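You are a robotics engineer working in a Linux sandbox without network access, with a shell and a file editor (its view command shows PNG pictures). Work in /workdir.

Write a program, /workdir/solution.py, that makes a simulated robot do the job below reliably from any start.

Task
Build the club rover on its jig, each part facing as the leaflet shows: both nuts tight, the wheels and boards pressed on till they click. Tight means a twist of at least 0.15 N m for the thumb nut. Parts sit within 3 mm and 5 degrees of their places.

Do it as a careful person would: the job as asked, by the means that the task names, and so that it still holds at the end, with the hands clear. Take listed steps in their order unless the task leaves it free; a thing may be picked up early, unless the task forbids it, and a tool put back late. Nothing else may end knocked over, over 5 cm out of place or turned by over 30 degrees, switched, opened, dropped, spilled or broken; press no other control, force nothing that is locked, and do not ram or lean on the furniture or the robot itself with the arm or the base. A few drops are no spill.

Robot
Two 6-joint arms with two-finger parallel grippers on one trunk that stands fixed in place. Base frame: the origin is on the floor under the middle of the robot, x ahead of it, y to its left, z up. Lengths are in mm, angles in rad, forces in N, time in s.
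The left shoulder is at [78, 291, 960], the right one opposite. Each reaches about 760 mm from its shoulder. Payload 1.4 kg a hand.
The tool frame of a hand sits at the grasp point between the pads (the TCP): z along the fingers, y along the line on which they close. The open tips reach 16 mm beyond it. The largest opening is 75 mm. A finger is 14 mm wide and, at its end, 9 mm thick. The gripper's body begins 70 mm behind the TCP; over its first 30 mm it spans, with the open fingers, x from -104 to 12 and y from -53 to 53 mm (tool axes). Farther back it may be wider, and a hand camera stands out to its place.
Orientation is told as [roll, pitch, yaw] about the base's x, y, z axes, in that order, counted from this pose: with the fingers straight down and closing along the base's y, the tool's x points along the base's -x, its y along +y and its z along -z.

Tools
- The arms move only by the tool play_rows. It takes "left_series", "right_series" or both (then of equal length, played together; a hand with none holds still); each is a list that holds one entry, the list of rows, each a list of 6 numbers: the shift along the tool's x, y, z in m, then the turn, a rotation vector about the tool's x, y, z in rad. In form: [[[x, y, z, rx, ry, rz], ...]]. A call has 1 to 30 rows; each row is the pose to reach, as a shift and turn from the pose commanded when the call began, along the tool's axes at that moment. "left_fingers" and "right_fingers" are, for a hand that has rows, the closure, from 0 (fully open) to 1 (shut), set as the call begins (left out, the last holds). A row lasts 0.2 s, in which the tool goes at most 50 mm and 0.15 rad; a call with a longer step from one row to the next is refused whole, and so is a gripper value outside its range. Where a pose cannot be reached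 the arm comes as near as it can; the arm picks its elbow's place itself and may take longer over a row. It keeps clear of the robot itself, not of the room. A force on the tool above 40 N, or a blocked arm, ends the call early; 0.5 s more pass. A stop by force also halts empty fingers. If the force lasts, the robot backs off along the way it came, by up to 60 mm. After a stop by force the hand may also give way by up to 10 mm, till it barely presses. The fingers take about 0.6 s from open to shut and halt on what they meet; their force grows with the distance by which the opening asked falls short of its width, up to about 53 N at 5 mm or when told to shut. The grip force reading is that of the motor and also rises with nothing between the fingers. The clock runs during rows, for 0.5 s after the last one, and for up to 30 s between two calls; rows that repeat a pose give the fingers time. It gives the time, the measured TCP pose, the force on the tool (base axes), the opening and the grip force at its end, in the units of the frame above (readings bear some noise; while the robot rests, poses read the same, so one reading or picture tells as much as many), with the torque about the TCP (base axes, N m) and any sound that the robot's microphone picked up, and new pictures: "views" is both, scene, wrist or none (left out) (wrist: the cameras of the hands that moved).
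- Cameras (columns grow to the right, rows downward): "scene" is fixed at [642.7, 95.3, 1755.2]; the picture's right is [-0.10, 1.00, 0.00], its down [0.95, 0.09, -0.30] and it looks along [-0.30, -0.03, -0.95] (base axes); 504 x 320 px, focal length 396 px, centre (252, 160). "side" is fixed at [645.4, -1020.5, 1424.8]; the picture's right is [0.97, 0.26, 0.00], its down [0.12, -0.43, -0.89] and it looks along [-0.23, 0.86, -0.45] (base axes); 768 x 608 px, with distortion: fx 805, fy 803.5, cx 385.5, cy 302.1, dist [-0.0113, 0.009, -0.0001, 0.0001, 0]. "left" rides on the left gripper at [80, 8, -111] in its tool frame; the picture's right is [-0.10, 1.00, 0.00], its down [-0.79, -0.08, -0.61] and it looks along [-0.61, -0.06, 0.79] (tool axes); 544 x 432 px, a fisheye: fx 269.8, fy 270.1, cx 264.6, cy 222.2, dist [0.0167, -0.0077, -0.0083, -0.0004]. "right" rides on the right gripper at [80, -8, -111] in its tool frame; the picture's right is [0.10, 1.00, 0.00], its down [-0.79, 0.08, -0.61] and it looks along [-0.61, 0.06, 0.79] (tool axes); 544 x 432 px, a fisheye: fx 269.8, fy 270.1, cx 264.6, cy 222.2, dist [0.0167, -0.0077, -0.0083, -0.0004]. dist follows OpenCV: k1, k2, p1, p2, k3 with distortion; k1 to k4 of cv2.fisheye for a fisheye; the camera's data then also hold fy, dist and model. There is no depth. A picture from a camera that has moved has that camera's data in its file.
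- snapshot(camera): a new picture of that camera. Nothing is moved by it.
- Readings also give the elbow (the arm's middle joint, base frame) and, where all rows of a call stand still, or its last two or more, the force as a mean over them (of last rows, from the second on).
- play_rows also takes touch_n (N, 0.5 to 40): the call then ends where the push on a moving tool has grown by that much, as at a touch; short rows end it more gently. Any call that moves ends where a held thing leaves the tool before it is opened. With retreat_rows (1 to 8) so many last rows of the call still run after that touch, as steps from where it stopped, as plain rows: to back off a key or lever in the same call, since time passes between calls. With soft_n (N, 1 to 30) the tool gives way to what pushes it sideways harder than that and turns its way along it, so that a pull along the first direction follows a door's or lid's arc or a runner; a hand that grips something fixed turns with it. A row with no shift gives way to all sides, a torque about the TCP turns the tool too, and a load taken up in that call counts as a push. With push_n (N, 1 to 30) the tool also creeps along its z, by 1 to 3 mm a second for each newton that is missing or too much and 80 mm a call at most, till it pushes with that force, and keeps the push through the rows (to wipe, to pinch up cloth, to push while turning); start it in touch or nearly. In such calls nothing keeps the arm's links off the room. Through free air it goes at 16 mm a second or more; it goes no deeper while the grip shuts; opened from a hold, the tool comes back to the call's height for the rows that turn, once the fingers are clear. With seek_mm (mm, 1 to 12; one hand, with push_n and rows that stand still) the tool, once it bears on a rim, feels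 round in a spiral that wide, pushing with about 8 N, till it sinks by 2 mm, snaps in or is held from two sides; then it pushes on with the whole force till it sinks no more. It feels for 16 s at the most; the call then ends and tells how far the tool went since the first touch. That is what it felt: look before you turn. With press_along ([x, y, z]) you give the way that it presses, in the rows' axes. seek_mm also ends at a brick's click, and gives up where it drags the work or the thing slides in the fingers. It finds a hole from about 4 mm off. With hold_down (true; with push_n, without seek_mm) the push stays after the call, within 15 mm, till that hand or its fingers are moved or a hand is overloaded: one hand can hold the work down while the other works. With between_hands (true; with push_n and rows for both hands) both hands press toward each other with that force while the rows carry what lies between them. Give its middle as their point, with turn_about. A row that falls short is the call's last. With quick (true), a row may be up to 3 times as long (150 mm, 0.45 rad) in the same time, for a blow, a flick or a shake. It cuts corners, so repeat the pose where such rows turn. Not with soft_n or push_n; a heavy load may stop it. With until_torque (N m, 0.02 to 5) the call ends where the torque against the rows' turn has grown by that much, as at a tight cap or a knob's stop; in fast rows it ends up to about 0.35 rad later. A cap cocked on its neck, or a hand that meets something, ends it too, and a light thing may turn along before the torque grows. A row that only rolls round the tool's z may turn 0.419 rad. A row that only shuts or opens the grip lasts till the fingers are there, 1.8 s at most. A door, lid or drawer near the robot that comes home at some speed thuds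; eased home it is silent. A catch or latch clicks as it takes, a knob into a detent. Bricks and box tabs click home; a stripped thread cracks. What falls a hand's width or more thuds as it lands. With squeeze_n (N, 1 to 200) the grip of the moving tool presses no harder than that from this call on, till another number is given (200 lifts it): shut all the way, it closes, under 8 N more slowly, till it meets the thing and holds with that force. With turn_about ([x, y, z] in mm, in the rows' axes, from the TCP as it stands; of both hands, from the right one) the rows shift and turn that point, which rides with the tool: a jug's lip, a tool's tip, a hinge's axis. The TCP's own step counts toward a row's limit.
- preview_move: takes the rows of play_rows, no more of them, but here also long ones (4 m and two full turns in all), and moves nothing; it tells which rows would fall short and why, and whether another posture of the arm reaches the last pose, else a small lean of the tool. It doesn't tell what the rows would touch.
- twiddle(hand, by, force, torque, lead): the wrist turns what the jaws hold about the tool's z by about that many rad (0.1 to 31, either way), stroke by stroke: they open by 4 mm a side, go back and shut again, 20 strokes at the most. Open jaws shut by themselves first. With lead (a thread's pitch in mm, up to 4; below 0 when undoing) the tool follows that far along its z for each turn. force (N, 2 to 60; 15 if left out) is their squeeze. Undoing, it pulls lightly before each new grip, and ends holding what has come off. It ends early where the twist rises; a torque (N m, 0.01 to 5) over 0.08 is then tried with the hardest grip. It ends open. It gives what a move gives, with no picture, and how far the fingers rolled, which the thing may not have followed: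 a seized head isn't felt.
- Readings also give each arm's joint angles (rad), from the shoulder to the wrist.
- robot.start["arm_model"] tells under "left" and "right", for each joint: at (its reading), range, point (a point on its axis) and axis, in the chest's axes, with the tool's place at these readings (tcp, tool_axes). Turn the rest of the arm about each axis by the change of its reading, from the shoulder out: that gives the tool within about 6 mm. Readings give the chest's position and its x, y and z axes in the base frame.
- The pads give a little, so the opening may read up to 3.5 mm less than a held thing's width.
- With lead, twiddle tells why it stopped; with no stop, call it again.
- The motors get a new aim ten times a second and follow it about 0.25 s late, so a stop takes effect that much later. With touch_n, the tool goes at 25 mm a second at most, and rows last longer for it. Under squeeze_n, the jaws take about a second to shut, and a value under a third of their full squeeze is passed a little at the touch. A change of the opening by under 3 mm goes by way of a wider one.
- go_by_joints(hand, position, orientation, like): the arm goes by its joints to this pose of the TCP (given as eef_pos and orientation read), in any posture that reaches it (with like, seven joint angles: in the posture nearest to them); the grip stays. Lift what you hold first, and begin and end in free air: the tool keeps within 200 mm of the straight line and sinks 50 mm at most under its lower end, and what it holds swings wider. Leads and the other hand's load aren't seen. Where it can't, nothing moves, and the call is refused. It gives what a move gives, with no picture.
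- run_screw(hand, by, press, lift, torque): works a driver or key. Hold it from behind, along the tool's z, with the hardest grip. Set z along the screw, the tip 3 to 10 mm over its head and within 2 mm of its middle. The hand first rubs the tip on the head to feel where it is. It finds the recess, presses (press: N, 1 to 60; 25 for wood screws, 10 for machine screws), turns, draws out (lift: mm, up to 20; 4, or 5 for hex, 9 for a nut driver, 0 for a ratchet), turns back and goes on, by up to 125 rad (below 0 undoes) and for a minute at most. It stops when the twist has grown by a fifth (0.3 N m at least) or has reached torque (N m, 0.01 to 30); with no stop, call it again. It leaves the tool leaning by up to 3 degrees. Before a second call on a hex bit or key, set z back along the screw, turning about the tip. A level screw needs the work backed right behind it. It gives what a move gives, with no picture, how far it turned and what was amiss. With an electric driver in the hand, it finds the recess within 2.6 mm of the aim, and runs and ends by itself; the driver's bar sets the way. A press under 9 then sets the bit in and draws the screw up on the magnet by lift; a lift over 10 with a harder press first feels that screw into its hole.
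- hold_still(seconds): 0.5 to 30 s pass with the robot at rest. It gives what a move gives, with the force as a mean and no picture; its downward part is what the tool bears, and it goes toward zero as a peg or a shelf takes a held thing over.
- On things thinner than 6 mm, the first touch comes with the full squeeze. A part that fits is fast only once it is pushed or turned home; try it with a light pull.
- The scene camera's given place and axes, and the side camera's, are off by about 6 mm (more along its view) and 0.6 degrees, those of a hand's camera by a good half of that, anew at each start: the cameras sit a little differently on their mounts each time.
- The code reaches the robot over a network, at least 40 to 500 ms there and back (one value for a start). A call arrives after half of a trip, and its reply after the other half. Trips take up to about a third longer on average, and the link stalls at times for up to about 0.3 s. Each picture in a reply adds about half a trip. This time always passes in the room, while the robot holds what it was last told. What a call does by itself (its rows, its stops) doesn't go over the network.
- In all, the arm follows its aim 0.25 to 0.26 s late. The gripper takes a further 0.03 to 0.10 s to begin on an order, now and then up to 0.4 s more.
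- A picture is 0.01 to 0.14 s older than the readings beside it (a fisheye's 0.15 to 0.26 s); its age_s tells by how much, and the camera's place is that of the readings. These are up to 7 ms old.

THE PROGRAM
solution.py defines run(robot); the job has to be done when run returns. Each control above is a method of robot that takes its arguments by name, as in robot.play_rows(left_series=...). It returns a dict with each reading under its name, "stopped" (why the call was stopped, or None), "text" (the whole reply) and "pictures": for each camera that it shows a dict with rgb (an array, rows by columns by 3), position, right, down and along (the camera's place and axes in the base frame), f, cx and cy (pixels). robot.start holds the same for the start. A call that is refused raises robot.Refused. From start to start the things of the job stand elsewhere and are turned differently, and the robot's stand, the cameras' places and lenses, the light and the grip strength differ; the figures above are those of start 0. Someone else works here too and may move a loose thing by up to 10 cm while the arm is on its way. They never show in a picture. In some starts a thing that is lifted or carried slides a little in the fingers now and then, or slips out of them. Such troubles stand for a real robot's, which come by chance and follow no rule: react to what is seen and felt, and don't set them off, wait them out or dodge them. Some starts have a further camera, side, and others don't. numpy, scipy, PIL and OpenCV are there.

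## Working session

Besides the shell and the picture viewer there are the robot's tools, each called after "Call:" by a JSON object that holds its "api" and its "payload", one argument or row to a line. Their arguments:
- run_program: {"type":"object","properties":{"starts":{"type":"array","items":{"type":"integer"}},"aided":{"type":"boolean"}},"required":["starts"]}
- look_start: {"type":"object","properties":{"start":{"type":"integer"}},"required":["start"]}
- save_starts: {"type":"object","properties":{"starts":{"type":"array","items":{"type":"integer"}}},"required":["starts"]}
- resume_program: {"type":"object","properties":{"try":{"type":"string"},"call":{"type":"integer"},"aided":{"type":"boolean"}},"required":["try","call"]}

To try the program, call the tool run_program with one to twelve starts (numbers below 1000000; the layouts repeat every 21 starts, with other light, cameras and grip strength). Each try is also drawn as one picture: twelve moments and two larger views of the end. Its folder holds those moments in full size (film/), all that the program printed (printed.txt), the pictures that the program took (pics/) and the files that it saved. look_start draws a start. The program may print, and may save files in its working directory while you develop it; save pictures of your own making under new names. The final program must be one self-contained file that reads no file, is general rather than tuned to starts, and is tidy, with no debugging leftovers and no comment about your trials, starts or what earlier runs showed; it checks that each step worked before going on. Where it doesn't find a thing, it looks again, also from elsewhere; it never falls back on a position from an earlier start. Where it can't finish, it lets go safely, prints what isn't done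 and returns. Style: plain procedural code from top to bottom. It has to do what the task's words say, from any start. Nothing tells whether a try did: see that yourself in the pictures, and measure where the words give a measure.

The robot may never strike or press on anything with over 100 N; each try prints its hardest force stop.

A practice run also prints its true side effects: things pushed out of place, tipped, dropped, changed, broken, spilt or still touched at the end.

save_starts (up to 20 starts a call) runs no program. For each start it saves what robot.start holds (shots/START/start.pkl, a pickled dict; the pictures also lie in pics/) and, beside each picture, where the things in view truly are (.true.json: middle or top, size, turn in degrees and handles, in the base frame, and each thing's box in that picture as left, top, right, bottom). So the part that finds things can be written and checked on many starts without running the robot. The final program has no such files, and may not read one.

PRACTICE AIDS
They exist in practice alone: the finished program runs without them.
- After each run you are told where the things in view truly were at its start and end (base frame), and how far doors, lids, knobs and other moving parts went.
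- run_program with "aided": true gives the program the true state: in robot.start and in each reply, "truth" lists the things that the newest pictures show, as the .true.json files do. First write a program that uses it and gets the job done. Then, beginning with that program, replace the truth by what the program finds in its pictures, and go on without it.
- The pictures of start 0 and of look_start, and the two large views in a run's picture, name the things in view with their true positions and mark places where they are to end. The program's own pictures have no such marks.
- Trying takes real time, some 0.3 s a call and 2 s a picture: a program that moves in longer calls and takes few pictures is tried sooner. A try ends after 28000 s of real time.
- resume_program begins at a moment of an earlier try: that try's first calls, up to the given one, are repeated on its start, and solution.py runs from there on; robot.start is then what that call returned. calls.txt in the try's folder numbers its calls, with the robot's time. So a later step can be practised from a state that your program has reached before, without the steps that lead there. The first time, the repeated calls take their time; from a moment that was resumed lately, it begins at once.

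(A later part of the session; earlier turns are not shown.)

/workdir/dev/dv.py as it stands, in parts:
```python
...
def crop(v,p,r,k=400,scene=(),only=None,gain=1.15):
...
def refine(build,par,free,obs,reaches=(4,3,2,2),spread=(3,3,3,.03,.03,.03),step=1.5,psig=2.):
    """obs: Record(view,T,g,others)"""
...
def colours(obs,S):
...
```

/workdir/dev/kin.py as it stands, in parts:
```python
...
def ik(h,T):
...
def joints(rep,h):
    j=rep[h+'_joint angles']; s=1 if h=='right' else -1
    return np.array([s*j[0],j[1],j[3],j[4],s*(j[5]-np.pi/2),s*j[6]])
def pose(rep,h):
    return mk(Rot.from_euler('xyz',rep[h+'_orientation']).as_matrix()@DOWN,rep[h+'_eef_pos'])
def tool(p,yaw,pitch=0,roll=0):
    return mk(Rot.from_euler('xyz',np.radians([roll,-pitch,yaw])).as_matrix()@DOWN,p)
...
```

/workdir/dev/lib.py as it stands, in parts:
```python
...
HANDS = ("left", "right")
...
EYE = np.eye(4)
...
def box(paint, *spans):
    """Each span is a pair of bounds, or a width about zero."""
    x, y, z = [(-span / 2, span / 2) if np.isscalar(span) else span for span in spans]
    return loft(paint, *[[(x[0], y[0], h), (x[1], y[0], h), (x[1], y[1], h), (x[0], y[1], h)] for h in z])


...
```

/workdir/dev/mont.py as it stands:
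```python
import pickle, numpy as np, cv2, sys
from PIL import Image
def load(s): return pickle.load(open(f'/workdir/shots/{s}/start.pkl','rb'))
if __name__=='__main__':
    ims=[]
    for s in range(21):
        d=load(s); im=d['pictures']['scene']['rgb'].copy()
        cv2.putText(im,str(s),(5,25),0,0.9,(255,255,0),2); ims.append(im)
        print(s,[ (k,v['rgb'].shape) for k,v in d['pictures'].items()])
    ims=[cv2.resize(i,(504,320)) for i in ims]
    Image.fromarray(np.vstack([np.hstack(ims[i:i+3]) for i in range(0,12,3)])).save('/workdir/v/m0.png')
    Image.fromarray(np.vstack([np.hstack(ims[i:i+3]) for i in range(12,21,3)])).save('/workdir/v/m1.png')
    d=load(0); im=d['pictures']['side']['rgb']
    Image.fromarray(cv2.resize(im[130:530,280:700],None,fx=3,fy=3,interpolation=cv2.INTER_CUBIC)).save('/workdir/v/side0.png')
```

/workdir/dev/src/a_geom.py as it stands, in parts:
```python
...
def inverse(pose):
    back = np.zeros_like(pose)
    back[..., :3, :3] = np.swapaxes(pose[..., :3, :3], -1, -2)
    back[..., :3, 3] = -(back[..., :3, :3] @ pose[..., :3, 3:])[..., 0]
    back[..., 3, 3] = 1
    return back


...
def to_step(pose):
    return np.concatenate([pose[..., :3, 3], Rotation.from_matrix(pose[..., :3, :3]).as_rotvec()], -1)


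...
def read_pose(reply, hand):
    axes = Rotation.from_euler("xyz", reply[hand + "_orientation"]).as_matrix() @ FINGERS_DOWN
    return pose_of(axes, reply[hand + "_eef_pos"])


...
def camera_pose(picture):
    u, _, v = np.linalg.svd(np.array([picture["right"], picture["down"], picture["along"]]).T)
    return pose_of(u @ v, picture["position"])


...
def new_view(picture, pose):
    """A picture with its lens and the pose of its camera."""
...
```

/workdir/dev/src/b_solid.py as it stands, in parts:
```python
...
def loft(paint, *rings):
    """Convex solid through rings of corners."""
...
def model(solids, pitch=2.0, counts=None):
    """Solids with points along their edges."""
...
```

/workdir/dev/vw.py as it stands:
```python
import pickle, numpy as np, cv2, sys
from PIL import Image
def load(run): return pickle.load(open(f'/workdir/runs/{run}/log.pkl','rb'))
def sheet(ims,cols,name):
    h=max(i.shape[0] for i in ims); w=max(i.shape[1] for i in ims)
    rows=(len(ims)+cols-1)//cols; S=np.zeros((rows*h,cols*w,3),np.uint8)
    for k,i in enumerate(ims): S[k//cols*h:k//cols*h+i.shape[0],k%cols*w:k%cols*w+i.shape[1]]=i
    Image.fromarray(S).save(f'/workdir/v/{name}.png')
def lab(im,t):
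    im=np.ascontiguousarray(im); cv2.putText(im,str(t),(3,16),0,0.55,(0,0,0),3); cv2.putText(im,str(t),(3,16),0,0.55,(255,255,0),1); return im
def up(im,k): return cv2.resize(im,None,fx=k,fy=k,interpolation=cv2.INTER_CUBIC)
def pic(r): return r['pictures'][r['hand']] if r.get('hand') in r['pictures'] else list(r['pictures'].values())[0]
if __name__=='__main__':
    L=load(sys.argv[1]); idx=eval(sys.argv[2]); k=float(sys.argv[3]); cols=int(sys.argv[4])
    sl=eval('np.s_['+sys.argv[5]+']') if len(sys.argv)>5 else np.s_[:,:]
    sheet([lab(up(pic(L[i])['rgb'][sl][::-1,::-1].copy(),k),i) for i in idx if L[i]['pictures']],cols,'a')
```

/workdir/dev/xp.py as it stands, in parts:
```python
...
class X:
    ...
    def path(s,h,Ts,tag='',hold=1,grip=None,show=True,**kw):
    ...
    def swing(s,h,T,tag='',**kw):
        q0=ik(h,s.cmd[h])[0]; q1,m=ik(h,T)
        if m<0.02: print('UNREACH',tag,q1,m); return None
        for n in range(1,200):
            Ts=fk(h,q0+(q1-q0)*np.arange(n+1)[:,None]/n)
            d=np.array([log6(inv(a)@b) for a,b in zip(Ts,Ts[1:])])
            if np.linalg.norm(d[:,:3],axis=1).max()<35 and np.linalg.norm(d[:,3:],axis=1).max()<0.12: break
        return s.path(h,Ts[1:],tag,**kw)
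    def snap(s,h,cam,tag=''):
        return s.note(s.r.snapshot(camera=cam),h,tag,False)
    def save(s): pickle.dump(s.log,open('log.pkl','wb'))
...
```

```bash
cd /workdir; cut -c1-420 runs/009_start11/printed.txt | head -16; ls runs/009_start11; ls -la --time-style=full-iso runs/009_start11 | head -8
```

```text
2 go right t 7.1 p [516.7 -16.5 867.9] err [-3.3  3.5 -2.1] dq [ 8.11  3.87 -0.95  4.17 -2.12  1.59] F [-2.0, -1.4, -0.3] gap 75.0 None []
0 1:7.4 2:6.6 3:7.7 4:7.7 5:7.3 6:7.3 7:9.2 8:9.2 9:9.1 8:9.1 7:9.2 6:8.4 5:7.2 4:7.1 3:6.1 2:6.1 1:4.9 0:4.9 -1:4.0 -2:4.6 -3:1.5 -4:1.5 -5:0.6 -6:-2.6 -7:-2.7 -8:-4.6 -9:-4.3 -8:-4.3 -7:-3.7 -6:-4.0 -5:-4.0 -4:-1.8 -3:-0.7 -2:-0.7 -1:-0.3 0:0.1
1 2:1.1 4:1.2 6:1.6 8:1.6 10:1.7 12:8.0 14:10.3 16:13.1 18:16.1 16:16.1 14:15.8 12:15.8 10:15.8 8:15.2 6:12.8 4:11.5 2:10.3 0:10.2 -2:6.8 -4:6.8 -6:2.2 -8:0.3 -10:1.8 -12:-1.7 -14:-2.5 -16:-1.5 -18:-10.6 -16:-11.4 -14:-11.5 -12:-10.2 -10:-12.0 -8:-11.7 -6:-9.1 -4:-9.0 -2:-9.2 0:-4.2
2 2:-0.9 4:8.9 6:8.5 8:9.5 10:18.9 12:18.9 14:15.8 16:16.1 18:23.9 16:23.9 14:23.0 12:14.1 10:13.5 8:6.8 6:5.6 4:3.0 2:-7.1 0:-4.8 -2:-5.7 -4:-10.7 -6:-13.8 -8:-13.8 -10:-18.7 -12:-13.8 -14:-16.5 -16:-25.3 -18:-19.2 -16:-15.4 -14:-12.4 -12:-10.9 -10:-0.4 -8:-3.7 -6:-2.0 -4:-1.0 -2:6.5 0:4.8
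3 3:-5.8 6:-6.5 9:-1.6 12:2.6 15:4.5 18:6.8 21:7.4 24:24.7 27:26.0 24:23.8 21:25.5 18:29.4 15:28.2 12:26.0 9:13.6 6:10.5 3:12.3 0:8.6 -3:7.0 -6:-5.0 -9:-2.3 -12:2.2 -15:-13.4 -18:-12.3 -21:-12.6 -24:-27.6 -27:-22.5 -24:-22.4 -21:-28.1 -18:-24.6 -15:-21.0 -12:-21.9 -9:-16.1 -6:-3.3 -3:-3.1 0:-7.6
4 3:0.0 6:2.5 9:2.5 12:15.3 15:15.0 18:14.7 21:16.5 24:15.8 27:22.8 24:23.0 21:23.0 18:18.6 15:18.6 12:18.1 9:14.5 6:14.5 3:5.9 0:8.2 -3:8.8 -6:8.8 -9:-0.7 -12:-0.7 -15:-14.3 -18:-12.9 -21:-12.7 -24:-12.7 -27:-22.2 -24:-22.2 -21:-21.3 -18:-21.3 -15:-21.9 -12:-17.1 -9:-14.5 -6:-15.1 -3:-3.4 0:-3.4
5 4:2.4 8:5.8 12:6.9 16:13.0 20:12.3 24:21.9 28:21.7 32:27.4 36:27.4 32:27.4 28:27.4 24:27.2 20:27.2 16:15.9 12:17.0 8:16.1 4:8.6 0:8.0 -4:2.9 -8:-3.9 -12:-5.5 -16:-10.6 -20:-10.6 -24:-18.3 -28:-18.3 -32:-25.4 -36:-25.7 -32:-26.6 -28:-27.0 -24:-26.3 -20:-22.0 -16:-15.2 -12:-15.2 -8:-9.3 -4:-8.8 0:-9.3
219 wait right t 236.3 p [519.4 -20.  868.4] err [-0.6 -0.  -1.6] dq [ 1.3   3.38 -0.62  0.74  0.12 -9.28] F [0.6, -0.4, -0.3] gap 75.0 None []
220 wait right t 239.9 p [519.4 -20.  868.4] err [-0.6 -0.  -1.6] dq [ 1.3   3.38 -0.62  0.74  0.12 -9.28] F [-1.4, 1.5, 0.5] gap 75.0 None []
221 wait right t 243.7 p [519.4 -20.  868.4] err [-0.6 -0.  -1.6] dq [ 1.3   3.38 -0.62  0.74  0.12 -9.28] F [0.2, -0.1, 0.6] gap 75.0 None []
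222 go right t 245.6 p [ 439.3 -152.   848.4] err [-0.7 -2.  -1.6] dq [-3.1   4.3  -0.92  5.2   2.39  1.95] F [2.9, 1.9, -0.7] gap 0.0 None []
223 down right t 247.1 p [ 441.9 -149.5  792.6] err [1.9 0.5 2.6] dq [ 0.27 -2.62 -7.33  5.72  2.83  2.51] F [-3.4, -0.9, 2.8] gap 0.0 None []
224 touch right t 248.5 p [ 441.3 -149.6  791.7] err [ 1.3  0.4 41.7] dq [  1.39 -98.8  -35.18 130.63   5.06   3.68] F [3.8, 0.2, -0.6] gap 0.0 stopped in row 4 (right hand): the force on the tool changed by as much as was asked; the commanded pose now lies on the row's line, as far along as the tool got ["stopped in row 4 (right hand): the force on the tool changed by as much as was asked; the commanded pose now lie
225 still right t 249.9 p [ 441.3 -149.5  791.7] err [0.  0.1 0. ] dq [ 0.12 -0.    0.05 -0.42 -0.93 -2.75] F [0.1, -0.4, 0.0] gap 0.0 None []
226 up right t 250.9 p [ 438.5 -150.3  806.9] err [-2.8 -0.7 -4.8] dq [ 0.1   8.9   5.69 -2.71 -2.8  -2.12] F [-2.5, -1.0, -0.6] gap 0.0 None []
227 joints right t 251.8 p [ 441.8 -149.8  793.4] err [1.8 0.2 3.4] dq [-0.33 -8.6   0.06 -1.32  2.26  0.27] F [4.5, 2.4, -0.3] gap 0.0 None []
calls.txt
film
film.png
log.pkl
pics
printed.txt
solution.py
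total 5160
drwxr-xr-x  4 agent agent    4096 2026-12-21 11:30:51.158251238 +0000 .
drwxr-xr-x 10 agent agent    4096 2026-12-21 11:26:19.746260901 +0000 ..
-rw-r--r--  1 agent agent    5040 1970-01-01 00:00:00.000000000 +0000 calls.txt
drwxr-xr-x  2 agent agent    4096 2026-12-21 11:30:51.142251239 +0000 film
-rw-r--r--  1 agent agent 1462245 1970-01-01 00:00:00.000000000 +0000 film.png
-rw-r--r--  1 agent agent 3784504 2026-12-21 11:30:19.666252359 +0000 log.pkl
drwxr-xr-x  2 agent agent    4096 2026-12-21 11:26:21.251321951 +0000 pics
```

```bash
cd /workdir/dev; ls -la --time-style=full-iso ../runs/006_start*/ | grep -E "log.pkl|pics|runs|film$"; python3 -c "
from xp import *
L=pickle.load(open('/workdir/runs/009_start11/log.pkl','rb')); h='right'
np.set_printoptions(precision=1,suppress=True,linewidth=170)
E=np.array([np.r_[pose(r,h)[:3,3]-r['cmd'][:3,3],1000*(ik(h,pose(r,h))[0]-ik(h,r['cmd'])[0]),1000*(joints(r,h)-ik(h,r['cmd'])[0])] for r in L[3:219]])
for e in E[[*range(0,14),*range(72,90),*range(180,194)]]: print(e[:3],e[3:9])
print(E.mean(0),E.std(0)); print(np.diff(E,axis=0).std(0)); np.set_printoptions(precision=2); print(np.corrcoef(np.diff(E[:,:9],axis=0).T))
print(L[5]['text'])
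"
```

```text
../runs/006_start2/:
drwxr-xr-x  2 agent agent     4096 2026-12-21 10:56:47.634323991 +0000 film
-rw-r--r--  1 agent agent 13291160 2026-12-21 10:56:37.298324359 +0000 log.pkl
drwxr-xr-x  2 agent agent     4096 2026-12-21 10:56:23.686318950 +0000 pics
../runs/006_start8/:
drwxr-xr-x  2 agent agent     4096 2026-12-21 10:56:23.786324840 +0000 film
-rw-r--r--  1 agent agent 11871255 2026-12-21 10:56:14.630325166 +0000 log.pkl
drwxr-xr-x  2 agent agent     4096 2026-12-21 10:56:04.533798080 +0000 pics
[-2.5  2.7 -1.9] [ 6.4  4.3 -2.3  4.5 -1.   2.5]
[-2.1  1.9 -2. ] [ 4.6  3.7 -0.7  3.4 -1.4  1.8]
[-2.1  1.9 -1.9] [ 4.7  4.3 -2.1  4.5 -0.8  2.7]
[-1.8  1.5 -1.9] [ 3.7  4.3 -2.1  4.5 -0.8  2.7]
[-1.2  1.3 -1.3] [ 2.3  4.4 -4.7  5.7 -2.8  2. ]
[-0.9  0.8 -1.3] [ 1.3  4.4 -4.7  5.7 -2.8  2. ]
[-0.4  1.6 -1. ] [ 2.2  3.9 -3.5  0.9 -1.5  2.3]
[-0.1  1.1 -1. ] [ 1.2  3.9 -3.5  0.9 -1.5  2.3]
[ 0.1  0.6 -1. ] [ 0.1  3.7 -3.   0.6 -1.6  2.1]
[-0.1  1.  -1. ] [ 1.1  3.7 -3.   0.6 -1.6  2.1]
[-1.1  1.  -2.3] [ 2.2  2.5  3.8 -3.6 -1.3  1.1]
[-1.1  1.  -2.3] [ 2.4  3.   3.  -2.9 -0.7  2.2]
[-1.1  1.  -2.6] [ 2.2  3.   4.3 -4.5 -1.3  1.1]
[-1.4  1.4 -2.5] [ 3.1  2.6  4.5 -4.4 -1.4  0.9]
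[0.1 0.6 2.8] [ 0.8 -4.1 -2.9  3.8  0.2  1.9]
[-1.5 -0.3 -0.5] [ 1.4 -2.4  4.9  1.3  1.1  2.1]
[-0.7 -0.3  0.4] [ 0.4 -2.6  2.5  1.6  0.6  1.1]
[-0.3  0.3  0.9] [ 0.3 -2.8  1.5 -0.2 -1.1  0.7]
[-0.8  0.2 -0.3] [ 1.  -4.1  8.9 -6.8 -0.6  0.2]
[-0.3  0.5  0.4] [ 1.  -4.1  6.9 -6.8 -0.6  0.2]
[-1.3  0.1  0.7] [ 1.3 -3.2  1.8  3.7 -1.   0.5]
[-0.7  0.4  1.2] [ 1.  -2.9  0.1  3.  -1.2  0.3]
[-1.3  0.3 -0.5] [ 1.7 -2.5  5.9 -2.1 -0.1  1.8]
[-1.7 -0.  -1.1] [ 1.7 -2.5  7.9 -2.1 -0.1  1.8]
[-2.  -0.1 -1.1] [ 2.3 -3.2  9.  -2.1  1.2  1.9]
[-0.4  0.   1. ] [ 0.6 -3.3  2.1  0.6  1.   2.6]
[-0.5 -0.9  0.9] [-0.9 -4.3  3.5  1.4 -0.3  0.2]
[-0.1  0.1  1.7] [ 0.5 -3.  -1.2  2.9  1.2  0.9]
[-0.2 -0.4  1.2] [-0.2 -2.6 -0.4  3.4  0.8  0.3]
[ 0.3 -0.6  1.7] [-1.1 -3.1 -1.   2.5  0.3 -0.1]
[1.  0.6 1.5] [ 0.1  2.2 -9.1  5.4  1.1  1.9]
[0.4 0.3 0.5] [ 0.1  1.6 -4.8  3.1  0.1  0. ]
[-1.   1.5 -1.2] [ 2.4  4.3 -4.5  4.  -3.4 -1.6]
[-0.4  1.6 -0.6] [ 3.1  3.  -2.8 -0.3  0.2 -2.2]
[-1.1  0.7 -2.3] [ 3.1  3.2  2.7 -2.6  1.7 -5.1]
[-1.   0.1 -2.2] [ 1.2  4.9 -2.   3.8 -0.7 -3. ]
[-1.1  0.1 -1.5] [ 1.5  1.8  1.5  0.6 -1.3 -7.7]
[-1.   1.1 -2.9] [ 2.9  3.7  4.7 -6.3 -0.1 -2.1]
[-0.8  1.  -2.6] [ 2.7  4.1  2.7 -4.9 -0.3 -6.3]
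[-0.5  0.7 -2.8] [ 1.2  5.4  0.7 -3.1 -2.3 -4.6]
[-0.5  0.5 -2.6] [ 1.2  5.2  0.2 -2.4 -2.3 -8.6]
[-0.5  0.7 -2.6] [ 1.2  5.2  0.2 -2.4 -2.3 -4.6]
[-0.5  0.9 -2.6] [ 1.2  5.2  0.2 -2.4 -2.3 -0.6]
[-0.9  0.6 -2.8] [ 1.2  4.6  1.5 -1.4 -1.6  3.2]
[-0.9  0.8 -2.6] [ 1.2  4.4  1.1 -0.8 -1.6  7.2]
[-0.4  0.6 -2.1] [ 1.4  1.8  5.5 -7.4  0.2 -0.1]
[-0.7  0.3 -1.5  1.5  2.3  1.1 -0.4  0.9  0.8  1.7  2.3  1.1 -0.5  1.1  0.8] [0.8 0.7 1.8 1.4 3.3 6.  5.3 2.9 2.5 1.4 3.5 6.1 5.3 2.9 2.7]
[0.5 0.5 0.9 1.  1.3 3.7 3.8 2.  1.7 1.3 1.3 3.3 3.7 1.9 1.7]
[[ 1.    0.1   0.64 -0.5  -0.11 -0.41 -0.03 -0.08 -0.03]
 [ 0.1   1.    0.23  0.59  0.21 -0.29 -0.01 -0.1   0.23]
 [ 0.64  0.23  1.   -0.22 -0.31 -0.7   0.5  -0.1  -0.01]
 [-0.5   0.59 -0.22  1.    0.23  0.07 -0.04  0.54  0.2 ]
 [-0.11  0.21 -0.31  0.23  1.   -0.44  0.38  0.07  0.18]
 [-0.41 -0.29 -0.7   0.07 -0.44  1.   -0.86  0.1  -0.1 ]
 [-0.03 -0.01  0.5  -0.04  0.38 -0.86  1.   -0.07  0.09]
 [-0.08 -0.1  -0.1   0.54  0.07  0.1  -0.07  1.    0.22]
 [-0.03  0.23 -0.01  0.2   0.18 -0.1   0.09  0.22  1.  ]]
time_s: 10.2
left_eef_pos: [250.9, 479.7, 1000.6]
left_orientation: [0.003, -0.007, 0.696]
left_wrist_force: [-0.8, -1.4, -1.7]
left_wrist_torque: [0.0, -0.03, 0.0]
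left_finger_gap: 74.8
left_grip_force: 0.1
left_joint angles: [-0.747, 0.124, 0.0, 1.611, 1.398, 1.573, -0.051]
left_elbow: [98.4, 336.5, 1223.2]
right_eef_pos: [517.1, -16.7, 868.1]
right_orientation: [-0.002, -0.605, 0.007]
right_wrist_force: [-1.3, -1.0, -0.4]
right_wrist_torque: [-0.01, 0.02, 0.02]
right_finger_gap: 75.0
right_grip_force: 0.0
right_joint angles: [0.618, 0.782, 0.0, 1.241, 0.604, 1.904, 0.522]
right_elbow: [228.3, -181.4, 1147.1]
right joints allow a turn about the tool's z of: [1.571, -2.618]
chest position: [0.0, 0.1, 959.9]
chest axes: [[1.0, 0.0, 0.0], [0.0, 1.0, 0.0], [0.0, 0.0, 1.0]]
```

```bash
cd /workdir/dev; export OMP_NUM_THREADS=1 OPENBLAS_NUM_THREADS=1; cat > f_g3.py <<'E'
from dv import *
from mont import load as ld
def grip(p,gap=75):
    s=[]
    for k in(-1,1):
        ring=lambda z,x0,x1,t,t0:[(x,k*(gap/2+p.g+y),z) for x,y in((x0,0),(x1,0),(x1,t),(x0,t0))]
        r=[ring(p.za,p.xa0,p.xa1,p.ta,p.ta),ring(5,p.xm0,p.xm1,p.tm,p.tm*.8),ring(-13,p.xb0,p.xb1,p.tb,4),ring(-39,p.xc0,p.xb1,p.tc,4)]
        s+=[loft('grey',a,b) for a,b in zip(r,r[1:])]
    return s
G=dict(g=0.,za=16.5,xa0=-5,xa1=5.6,xm1=5.6,xb1=5.6,ta=2.8,xm0=-15.7,tm=4.6,xb0=-28.4,tb=8.2,xc0=-60,tc=19.2)
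body=model([box('grey',(-104,12),130,(-111,-44))])
obs=[]
for s in range(40):
    d=ld(s)
    for h in HANDS:
        p=d['pictures'][h]; v=new_view(p,inverse(read_pose(d,h))@camera_pose(p))
        obs.append(Record(view=v,T=EYE,g=len(obs),others=[(body,EYE)]))
par=G
for it in range(2):
    par=refine(grip,par,[k for k in G if k not in('xa0',)],obs,reaches=(12,8,5,3,2)[it*2:],spread=(2.2,2.2,2.2,.004,.004,.004),psig=1,step=1.5)
    E=np.array([to_step(o.T) for o in obs])*[1,1,1,1000,1000,1000]; print(np.median(E,0),E.mean(0),E.std(0))
S=model(grip(Record(**par)),1.5); colours(obs[::3],S)
sheet([crop(o.view,(0,0,-8),62,400,[(S,o.T)]+o.others,[0],1.6) for o in obs[:18:3]],3,'a')
E
python3 f_g3.py
```

```text
rms 0.23 inl 0.63 g=-0.4, za=14.6, xa1=5.3, xm1=5.7, xb1=6.1, ta=2.7, xm0=-14.3, tm=4.2, xb0=-27.2, tb=7.2, xc0=-60.0(±1.0), tc=18.0
[ 1.23  0.04 -0.1   1.61 -0.03 -0.01] [ 1.06  0.14 -0.11  0.71  0.29  0.33] [2.8  2.41 3.38 9.19 6.31 5.89]
rms 0.22 inl 0.64 g=-0.6, za=14.0, xa1=5.3, xm1=5.6, xb1=5.8, ta=2.7, xm0=-13.8, tm=4.2, xb0=-26.8, tb=7.2, xc0=-60.0(±1.0), tc=18.0
[ 1.88  0.04 -0.47  2.03 -0.16  0.29] [ 1.69  0.16 -0.55  1.51  0.38  0.48] [ 2.79  2.43  3.48 10.08  6.26  6.56]
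grey 114265 [62 63 62] sd [0.2 0.3 0.8]; 
```

View /workdir/v/a.png

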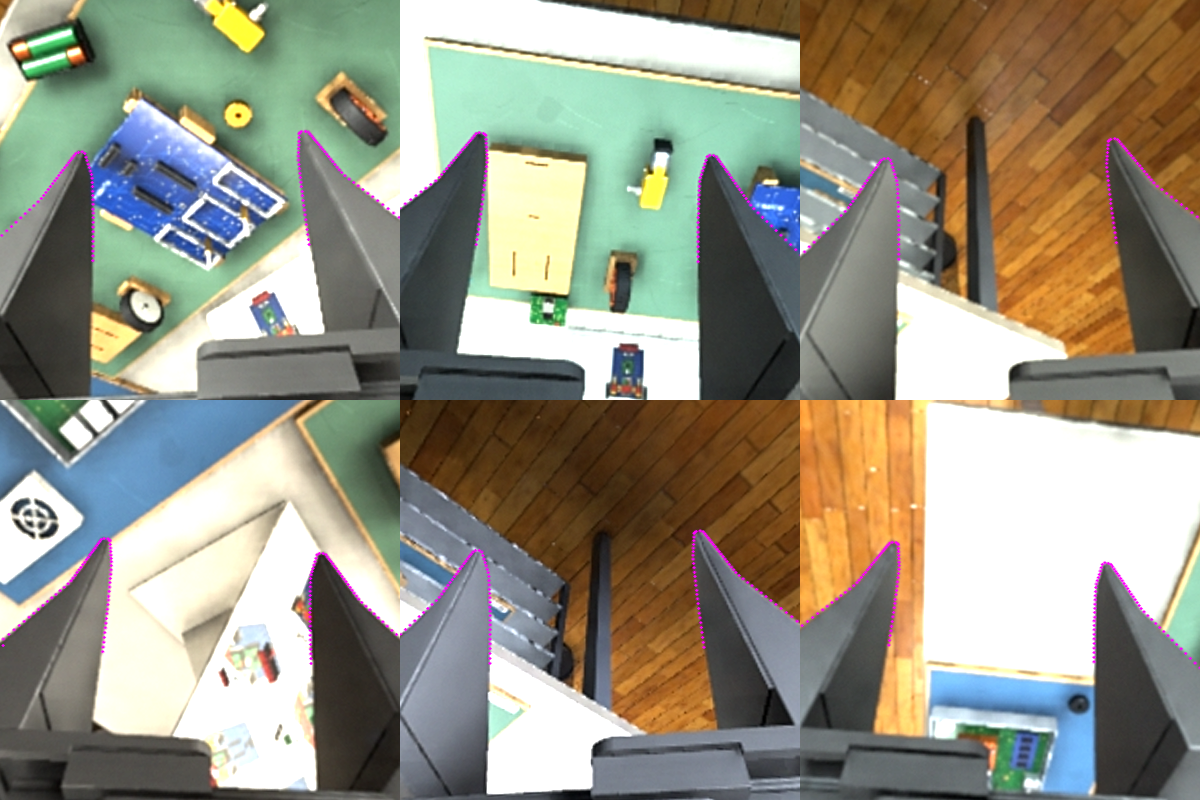

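```bash
cd /workdir; cat > solution.py <<'E'
import sys,time,os; sys.path.insert(0,'/workdir/dev')
from xp import *
def run(robot):
    x=X(robot); t=[time.time()]
    x.swing('left',tool([200,470,1040],40,0),'park',show=False)
    x.swing('right',tool([200,-470,1040],-40,0),'park',show=False); t.append(time.time())
    x.snap('left','scene'); t.append(time.time())
    robot.hold_still(seconds=10); t.append(time.time())
    for k in range(5): x.path('left',[x.cmd['left']],hold=0,show=False)
    t.append(time.time())
    print(round(t[0]%1000,1),np.diff(t),os.cpu_count())
    x.save()
E
```

```text
(no output)
```

Call:
{"api": "run_program", "payload": {
  "starts": [3,15,5,0]
}}

```text
start 3: the program ran to its end; ended at 16 s after 7 calls; force stops 0; side effects: none; picture: runs/010_start3/film.png
truly, at the start (base frame, mm): battery holder middle [512.0, 205.0, 760.0], turned 107.0 degrees; gear motor middle [556.0, 132.0, 761.0], turned 41.0 degrees; gear motor middle [335.0, -90.0, 761.0], turned 48.0 degrees; motor clamp middle [626.0, 208.0, 762.0], turned -135.0 degrees; thumb nut middle [655.0, 296.0, 757.0], turned -50.0 degrees; thumb nut middle [744.0, 226.0, 757.0], turned -60.0 degrees; drive wheel middle [657.0, 36.0, 778.0], turned 135.0 degrees; drive wheel middle [431.0, -191.0, 778.0], turned -45.0 degrees; controller board middle [274.0, -35.0, 756.0], turned 120.0 degrees; line sensor middle [493.0, -227.0, 762.0], turned -141.0 degrees; sonar module middle [449.0, -333.0, 747.0], turned -117.0 degrees; rover chassis middle [499.0, -32.0, 787.0], turned -135.0 degrees; green work board middle [492.0, -25.0, 757.0], turned -135.0 degrees; knurled nut middle [264.0, -399.0, 757.0], turned 135.0 degrees; rover leaflet middle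 [715.0, -206.0, 873.0], turned -138.0 degrees
truly, at the end (base frame, mm): battery holder middle [512.0, 205.0, 760.0], turned 107.0 degrees; gear motor middle [556.0, 132.0, 761.0], turned 41.0 degrees; gear motor middle [335.0, -90.0, 761.0], turned 48.0 degrees; motor clamp middle [626.0, 208.0, 762.0], turned -135.0 degrees; thumb nut middle [655.0, 296.0, 757.0], turned -50.0 degrees; thumb nut middle [744.0, 226.0, 757.0], turned -60.0 degrees; drive wheel middle [657.0, 36.0, 778.0], turned 135.0 degrees; drive wheel middle [431.0, -191.0, 778.0], turned -45.0 degrees; controller board middle [274.0, -35.0, 756.0], turned 120.0 degrees; line sensor middle [493.0, -227.0, 762.0], turned -141.0 degrees; sonar module middle [449.0, -333.0, 747.0], turned -117.0 degrees; rover chassis middle [499.0, -32.0, 787.0], turned -135.0 degrees; green work board middle [492.0, -25.0, 757.0], turned -135.0 degrees; knurled nut middle [264.0, -399.0, 757.0], turned 135.0 degrees; rover leaflet middle [715.0, -206.0, 873.0], turned -138.0 degrees
UNREACH park [ 0.85 -0.01  1.59  1.56 -0.    0.15] -0.020761068236973657
UNREACH park [-0.85 -0.01  1.59  1.56 -0.   -0.15] -0.020761068236973657
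857.6 [0.   1.24 7.99 5.  ] 2

start 15: the program ran to its end; ended at 15 s after 7 calls; force stops 0; side effects: none; picture: runs/010_start15/film.png
truly, at the start (base frame, mm): battery holder middle [320.0, 44.0, 759.0], turned -56.0 degrees; gear motor middle [363.0, 132.0, 761.0], turned 131.0 degrees; gear motor middle [585.0, -89.0, 761.0], turned 138.0 degrees; motor clamp middle [287.0, 202.0, 762.0], turned -45.0 degrees; thumb nut middle [501.0, 324.0, 749.0], turned 6.0 degrees; thumb nut middle [250.0, 319.0, 749.0], turned -90.0 degrees; drive wheel middle [459.0, 233.0, 778.0], turned -135.0 degrees; drive wheel middle [686.0, 7.0, 778.0], turned 45.0 degrees; controller board middle [527.0, -164.0, 756.0], turned 84.0 degrees; line sensor middle [455.0, -54.0, 762.0], turned -67.0 degrees; sonar module middle [601.0, -5.0, 758.0], turned -122.0 degrees; rover chassis middle [527.0, 74.0, 787.0], turned -45.0 degrees; green work board middle [520.0, 68.0, 757.0], turned -45.0 degrees; red banana plug middle [325.0, 410.0, 746.0], turned 139.0 degrees; red banana plug middle [297.0, 438.0, 746.0], turned 162.0 degrees; yellow banana plug middle [280.0, 455.0, 746.0], turned -50.0 degrees
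truly, at the end (base frame, mm): battery holder middle [320.0, 44.0, 759.0], turned -56.0 degrees; gear motor middle [363.0, 132.0, 761.0], turned 131.0 degrees; gear motor middle [585.0, -89.0, 761.0], turned 138.0 degrees; motor clamp middle [287.0, 202.0, 762.0], turned -45.0 degrees; thumb nut middle [501.0, 324.0, 749.0], turned 6.0 degrees; thumb nut middle [250.0, 319.0, 749.0], turned -90.0 degrees; drive wheel middle [459.0, 233.0, 778.0], turned -135.0 degrees; drive wheel middle [686.0, 7.0, 778.0], turned 45.0 degrees; controller board middle [527.0, -164.0, 756.0], turned 84.0 degrees; line sensor middle [455.0, -54.0, 762.0], turned -67.0 degrees; sonar module middle [601.0, -5.0, 758.0], turned -122.0 degrees; rover chassis middle [527.0, 74.0, 787.0], turned -45.0 degrees; green work board middle [520.0, 68.0, 757.0], turned -45.0 degrees; red banana plug middle [325.0, 410.0, 746.0], turned 139.0 degrees; red banana plug middle [297.0, 438.0, 746.0], turned 162.0 degrees; yellow banana plug middle [280.0, 455.0, 746.0], turned -50.0 degrees
UNREACH park [ 0.85 -0.01  1.59  1.56 -0.    0.15] -0.020761068236973657
UNREACH park [-0.85 -0.01  1.59  1.56 -0.   -0.15] -0.020761068236973657
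857.5 [0.   0.9  6.94 3.88] 2

start 5: the program ran to its end; ended at 16 s after 7 calls; force stops 0; side effects: none; picture: runs/010_start5/film.png
truly, at the start (base frame, mm): battery holder middle [567.0, 204.0, 760.0], turned -41.0 degrees; gear motor middle [451.0, 36.0, 761.0], turned 83.0 degrees; gear motor middle [450.0, -277.0, 761.0], turned 96.0 degrees; motor clamp middle [446.0, 140.0, 762.0], turned -90.0 degrees; thumb nut middle [684.0, 161.0, 749.0], turned -41.0 degrees; thumb nut middle [377.0, 182.0, 757.0], turned -153.0 degrees; drive wheel middle [590.0, 40.0, 778.0], turned 180.0 degrees; drive wheel middle [589.0, -280.0, 778.0], turned 0.0 degrees; controller board middle [364.0, -209.0, 762.0], turned -48.0 degrees; line sensor middle [676.0, -430.0, 762.0], turned -94.0 degrees; sonar module middle [496.0, -459.0, 758.0], turned 158.0 degrees; black banana plug middle [620.0, 428.0, 746.0], turned 91.0 degrees; black banana plug middle [620.0, 388.0, 746.0], turned 112.0 degrees; yellow banana plug middle [620.0, 364.0, 746.0], turned 91.0 degrees; yellow banana plug middle [620.0, 324.0, 746.0], turned -95.0 degrees; red banana plug middle [620.0, 300.0, 746.0], turned 117.0 degrees
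truly, at the end (base frame, mm): battery holder middle [567.0, 204.0, 760.0], turned -41.0 degrees; gear motor middle [451.0, 36.0, 761.0], turned 83.0 degrees; gear motor middle [450.0, -277.0, 761.0], turned 96.0 degrees; motor clamp middle [446.0, 140.0, 762.0], turned -90.0 degrees; thumb nut middle [684.0, 161.0, 749.0], turned -41.0 degrees; thumb nut middle [377.0, 182.0, 757.0], turned -153.0 degrees; drive wheel middle [590.0, 40.0, 778.0], turned 180.0 degrees; drive wheel middle [589.0, -280.0, 778.0], turned 0.0 degrees; controller board middle [364.0, -209.0, 762.0], turned -48.0 degrees; line sensor middle [676.0, -430.0, 762.0], turned -94.0 degrees; sonar module middle [496.0, -459.0, 758.0], turned 158.0 degrees; black banana plug middle [620.0, 428.0, 746.0], turned 91.0 degrees; black banana plug middle [620.0, 388.0, 746.0], turned 112.0 degrees; yellow banana plug middle [620.0, 364.0, 746.0], turned 91.0 degrees; yellow banana plug middle [620.0, 324.0, 746.0], turned -95.0 degrees; red banana plug middle [620.0, 300.0, 746.0], turned 117.0 degrees
UNREACH park [ 0.85 -0.01  1.59  1.56 -0.    0.15] -0.020761068236973657
UNREACH park [-0.85 -0.01  1.59  1.56 -0.   -0.15] -0.020761068236973657
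874.6 [0.   0.96 6.67 3.86] 2

start 0: the program ran to its end; ended at 17 s after 7 calls; force stops 0; side effects: none; picture: runs/010_start0/film.png
truly, at the start (base frame, mm): battery holder middle [312.0, 62.0, 760.0], turned 10.0 degrees; gear motor middle [293.0, 203.0, 761.0], turned 131.0 degrees; gear motor middle [514.0, -18.0, 761.0], turned 139.0 degrees; motor clamp middle [216.0, 273.0, 762.0], turned -45.0 degrees; thumb nut middle [383.0, 204.0, 757.0], turned 180.0 degrees; thumb nut middle [276.0, 371.0, 757.0], turned -17.0 degrees; drive wheel middle [389.0, 304.0, 778.0], turned -135.0 degrees; drive wheel middle [615.0, 78.0, 778.0], turned 45.0 degrees; controller board middle [506.0, -144.0, 756.0], turned -137.0 degrees; line sensor middle [405.0, -59.0, 750.0], turned 138.0 degrees; sonar module middle [641.0, -141.0, 758.0], turned 148.0 degrees; rover chassis middle [456.0, 145.0, 787.0], turned -45.0 degrees; green work board middle [450.0, 139.0, 757.0], turned -45.0 degrees; red banana plug middle [255.0, 481.0, 746.0], turned 139.0 degrees; rover leaflet middle [629.0, 374.0, 873.0], turned -52.0 degrees; red banana plug middle [226.0, 509.0, 746.0], turned 162.0 degrees
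truly, at the end (base frame, mm): battery holder middle [312.0, 62.0, 760.0], turned 10.0 degrees; gear motor middle [293.0, 203.0, 761.0], turned 131.0 degrees; gear motor middle [514.0, -18.0, 761.0], turned 139.0 degrees; motor clamp middle [216.0, 273.0, 762.0], turned -45.0 degrees; thumb nut middle [383.0, 204.0, 757.0], turned 180.0 degrees; thumb nut middle [276.0, 371.0, 757.0], turned -17.0 degrees; drive wheel middle [389.0, 304.0, 778.0], turned -135.0 degrees; drive wheel middle [615.0, 78.0, 778.0], turned 45.0 degrees; controller board middle [506.0, -144.0, 756.0], turned -137.0 degrees; line sensor middle [405.0, -59.0, 750.0], turned 138.0 degrees; sonar module middle [641.0, -141.0, 758.0], turned 148.0 degrees; rover chassis middle [456.0, 145.0, 787.0], turned -45.0 degrees; green work board middle [450.0, 139.0, 757.0], turned -45.0 degrees; red banana plug middle [255.0, 481.0, 746.0], turned 139.0 degrees; rover leaflet middle [629.0, 374.0, 873.0], turned -52.0 degrees; red banana plug middle [226.0, 509.0, 746.0], turned 162.0 degrees
UNREACH park [ 0.85 -0.01  1.59  1.56 -0.    0.15] -0.020761068236973657
UNREACH park [-0.85 -0.01  1.59  1.56 -0.   -0.15] -0.020761068236973657
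870.9 [0.   1.82 7.2  4.83] 2
```

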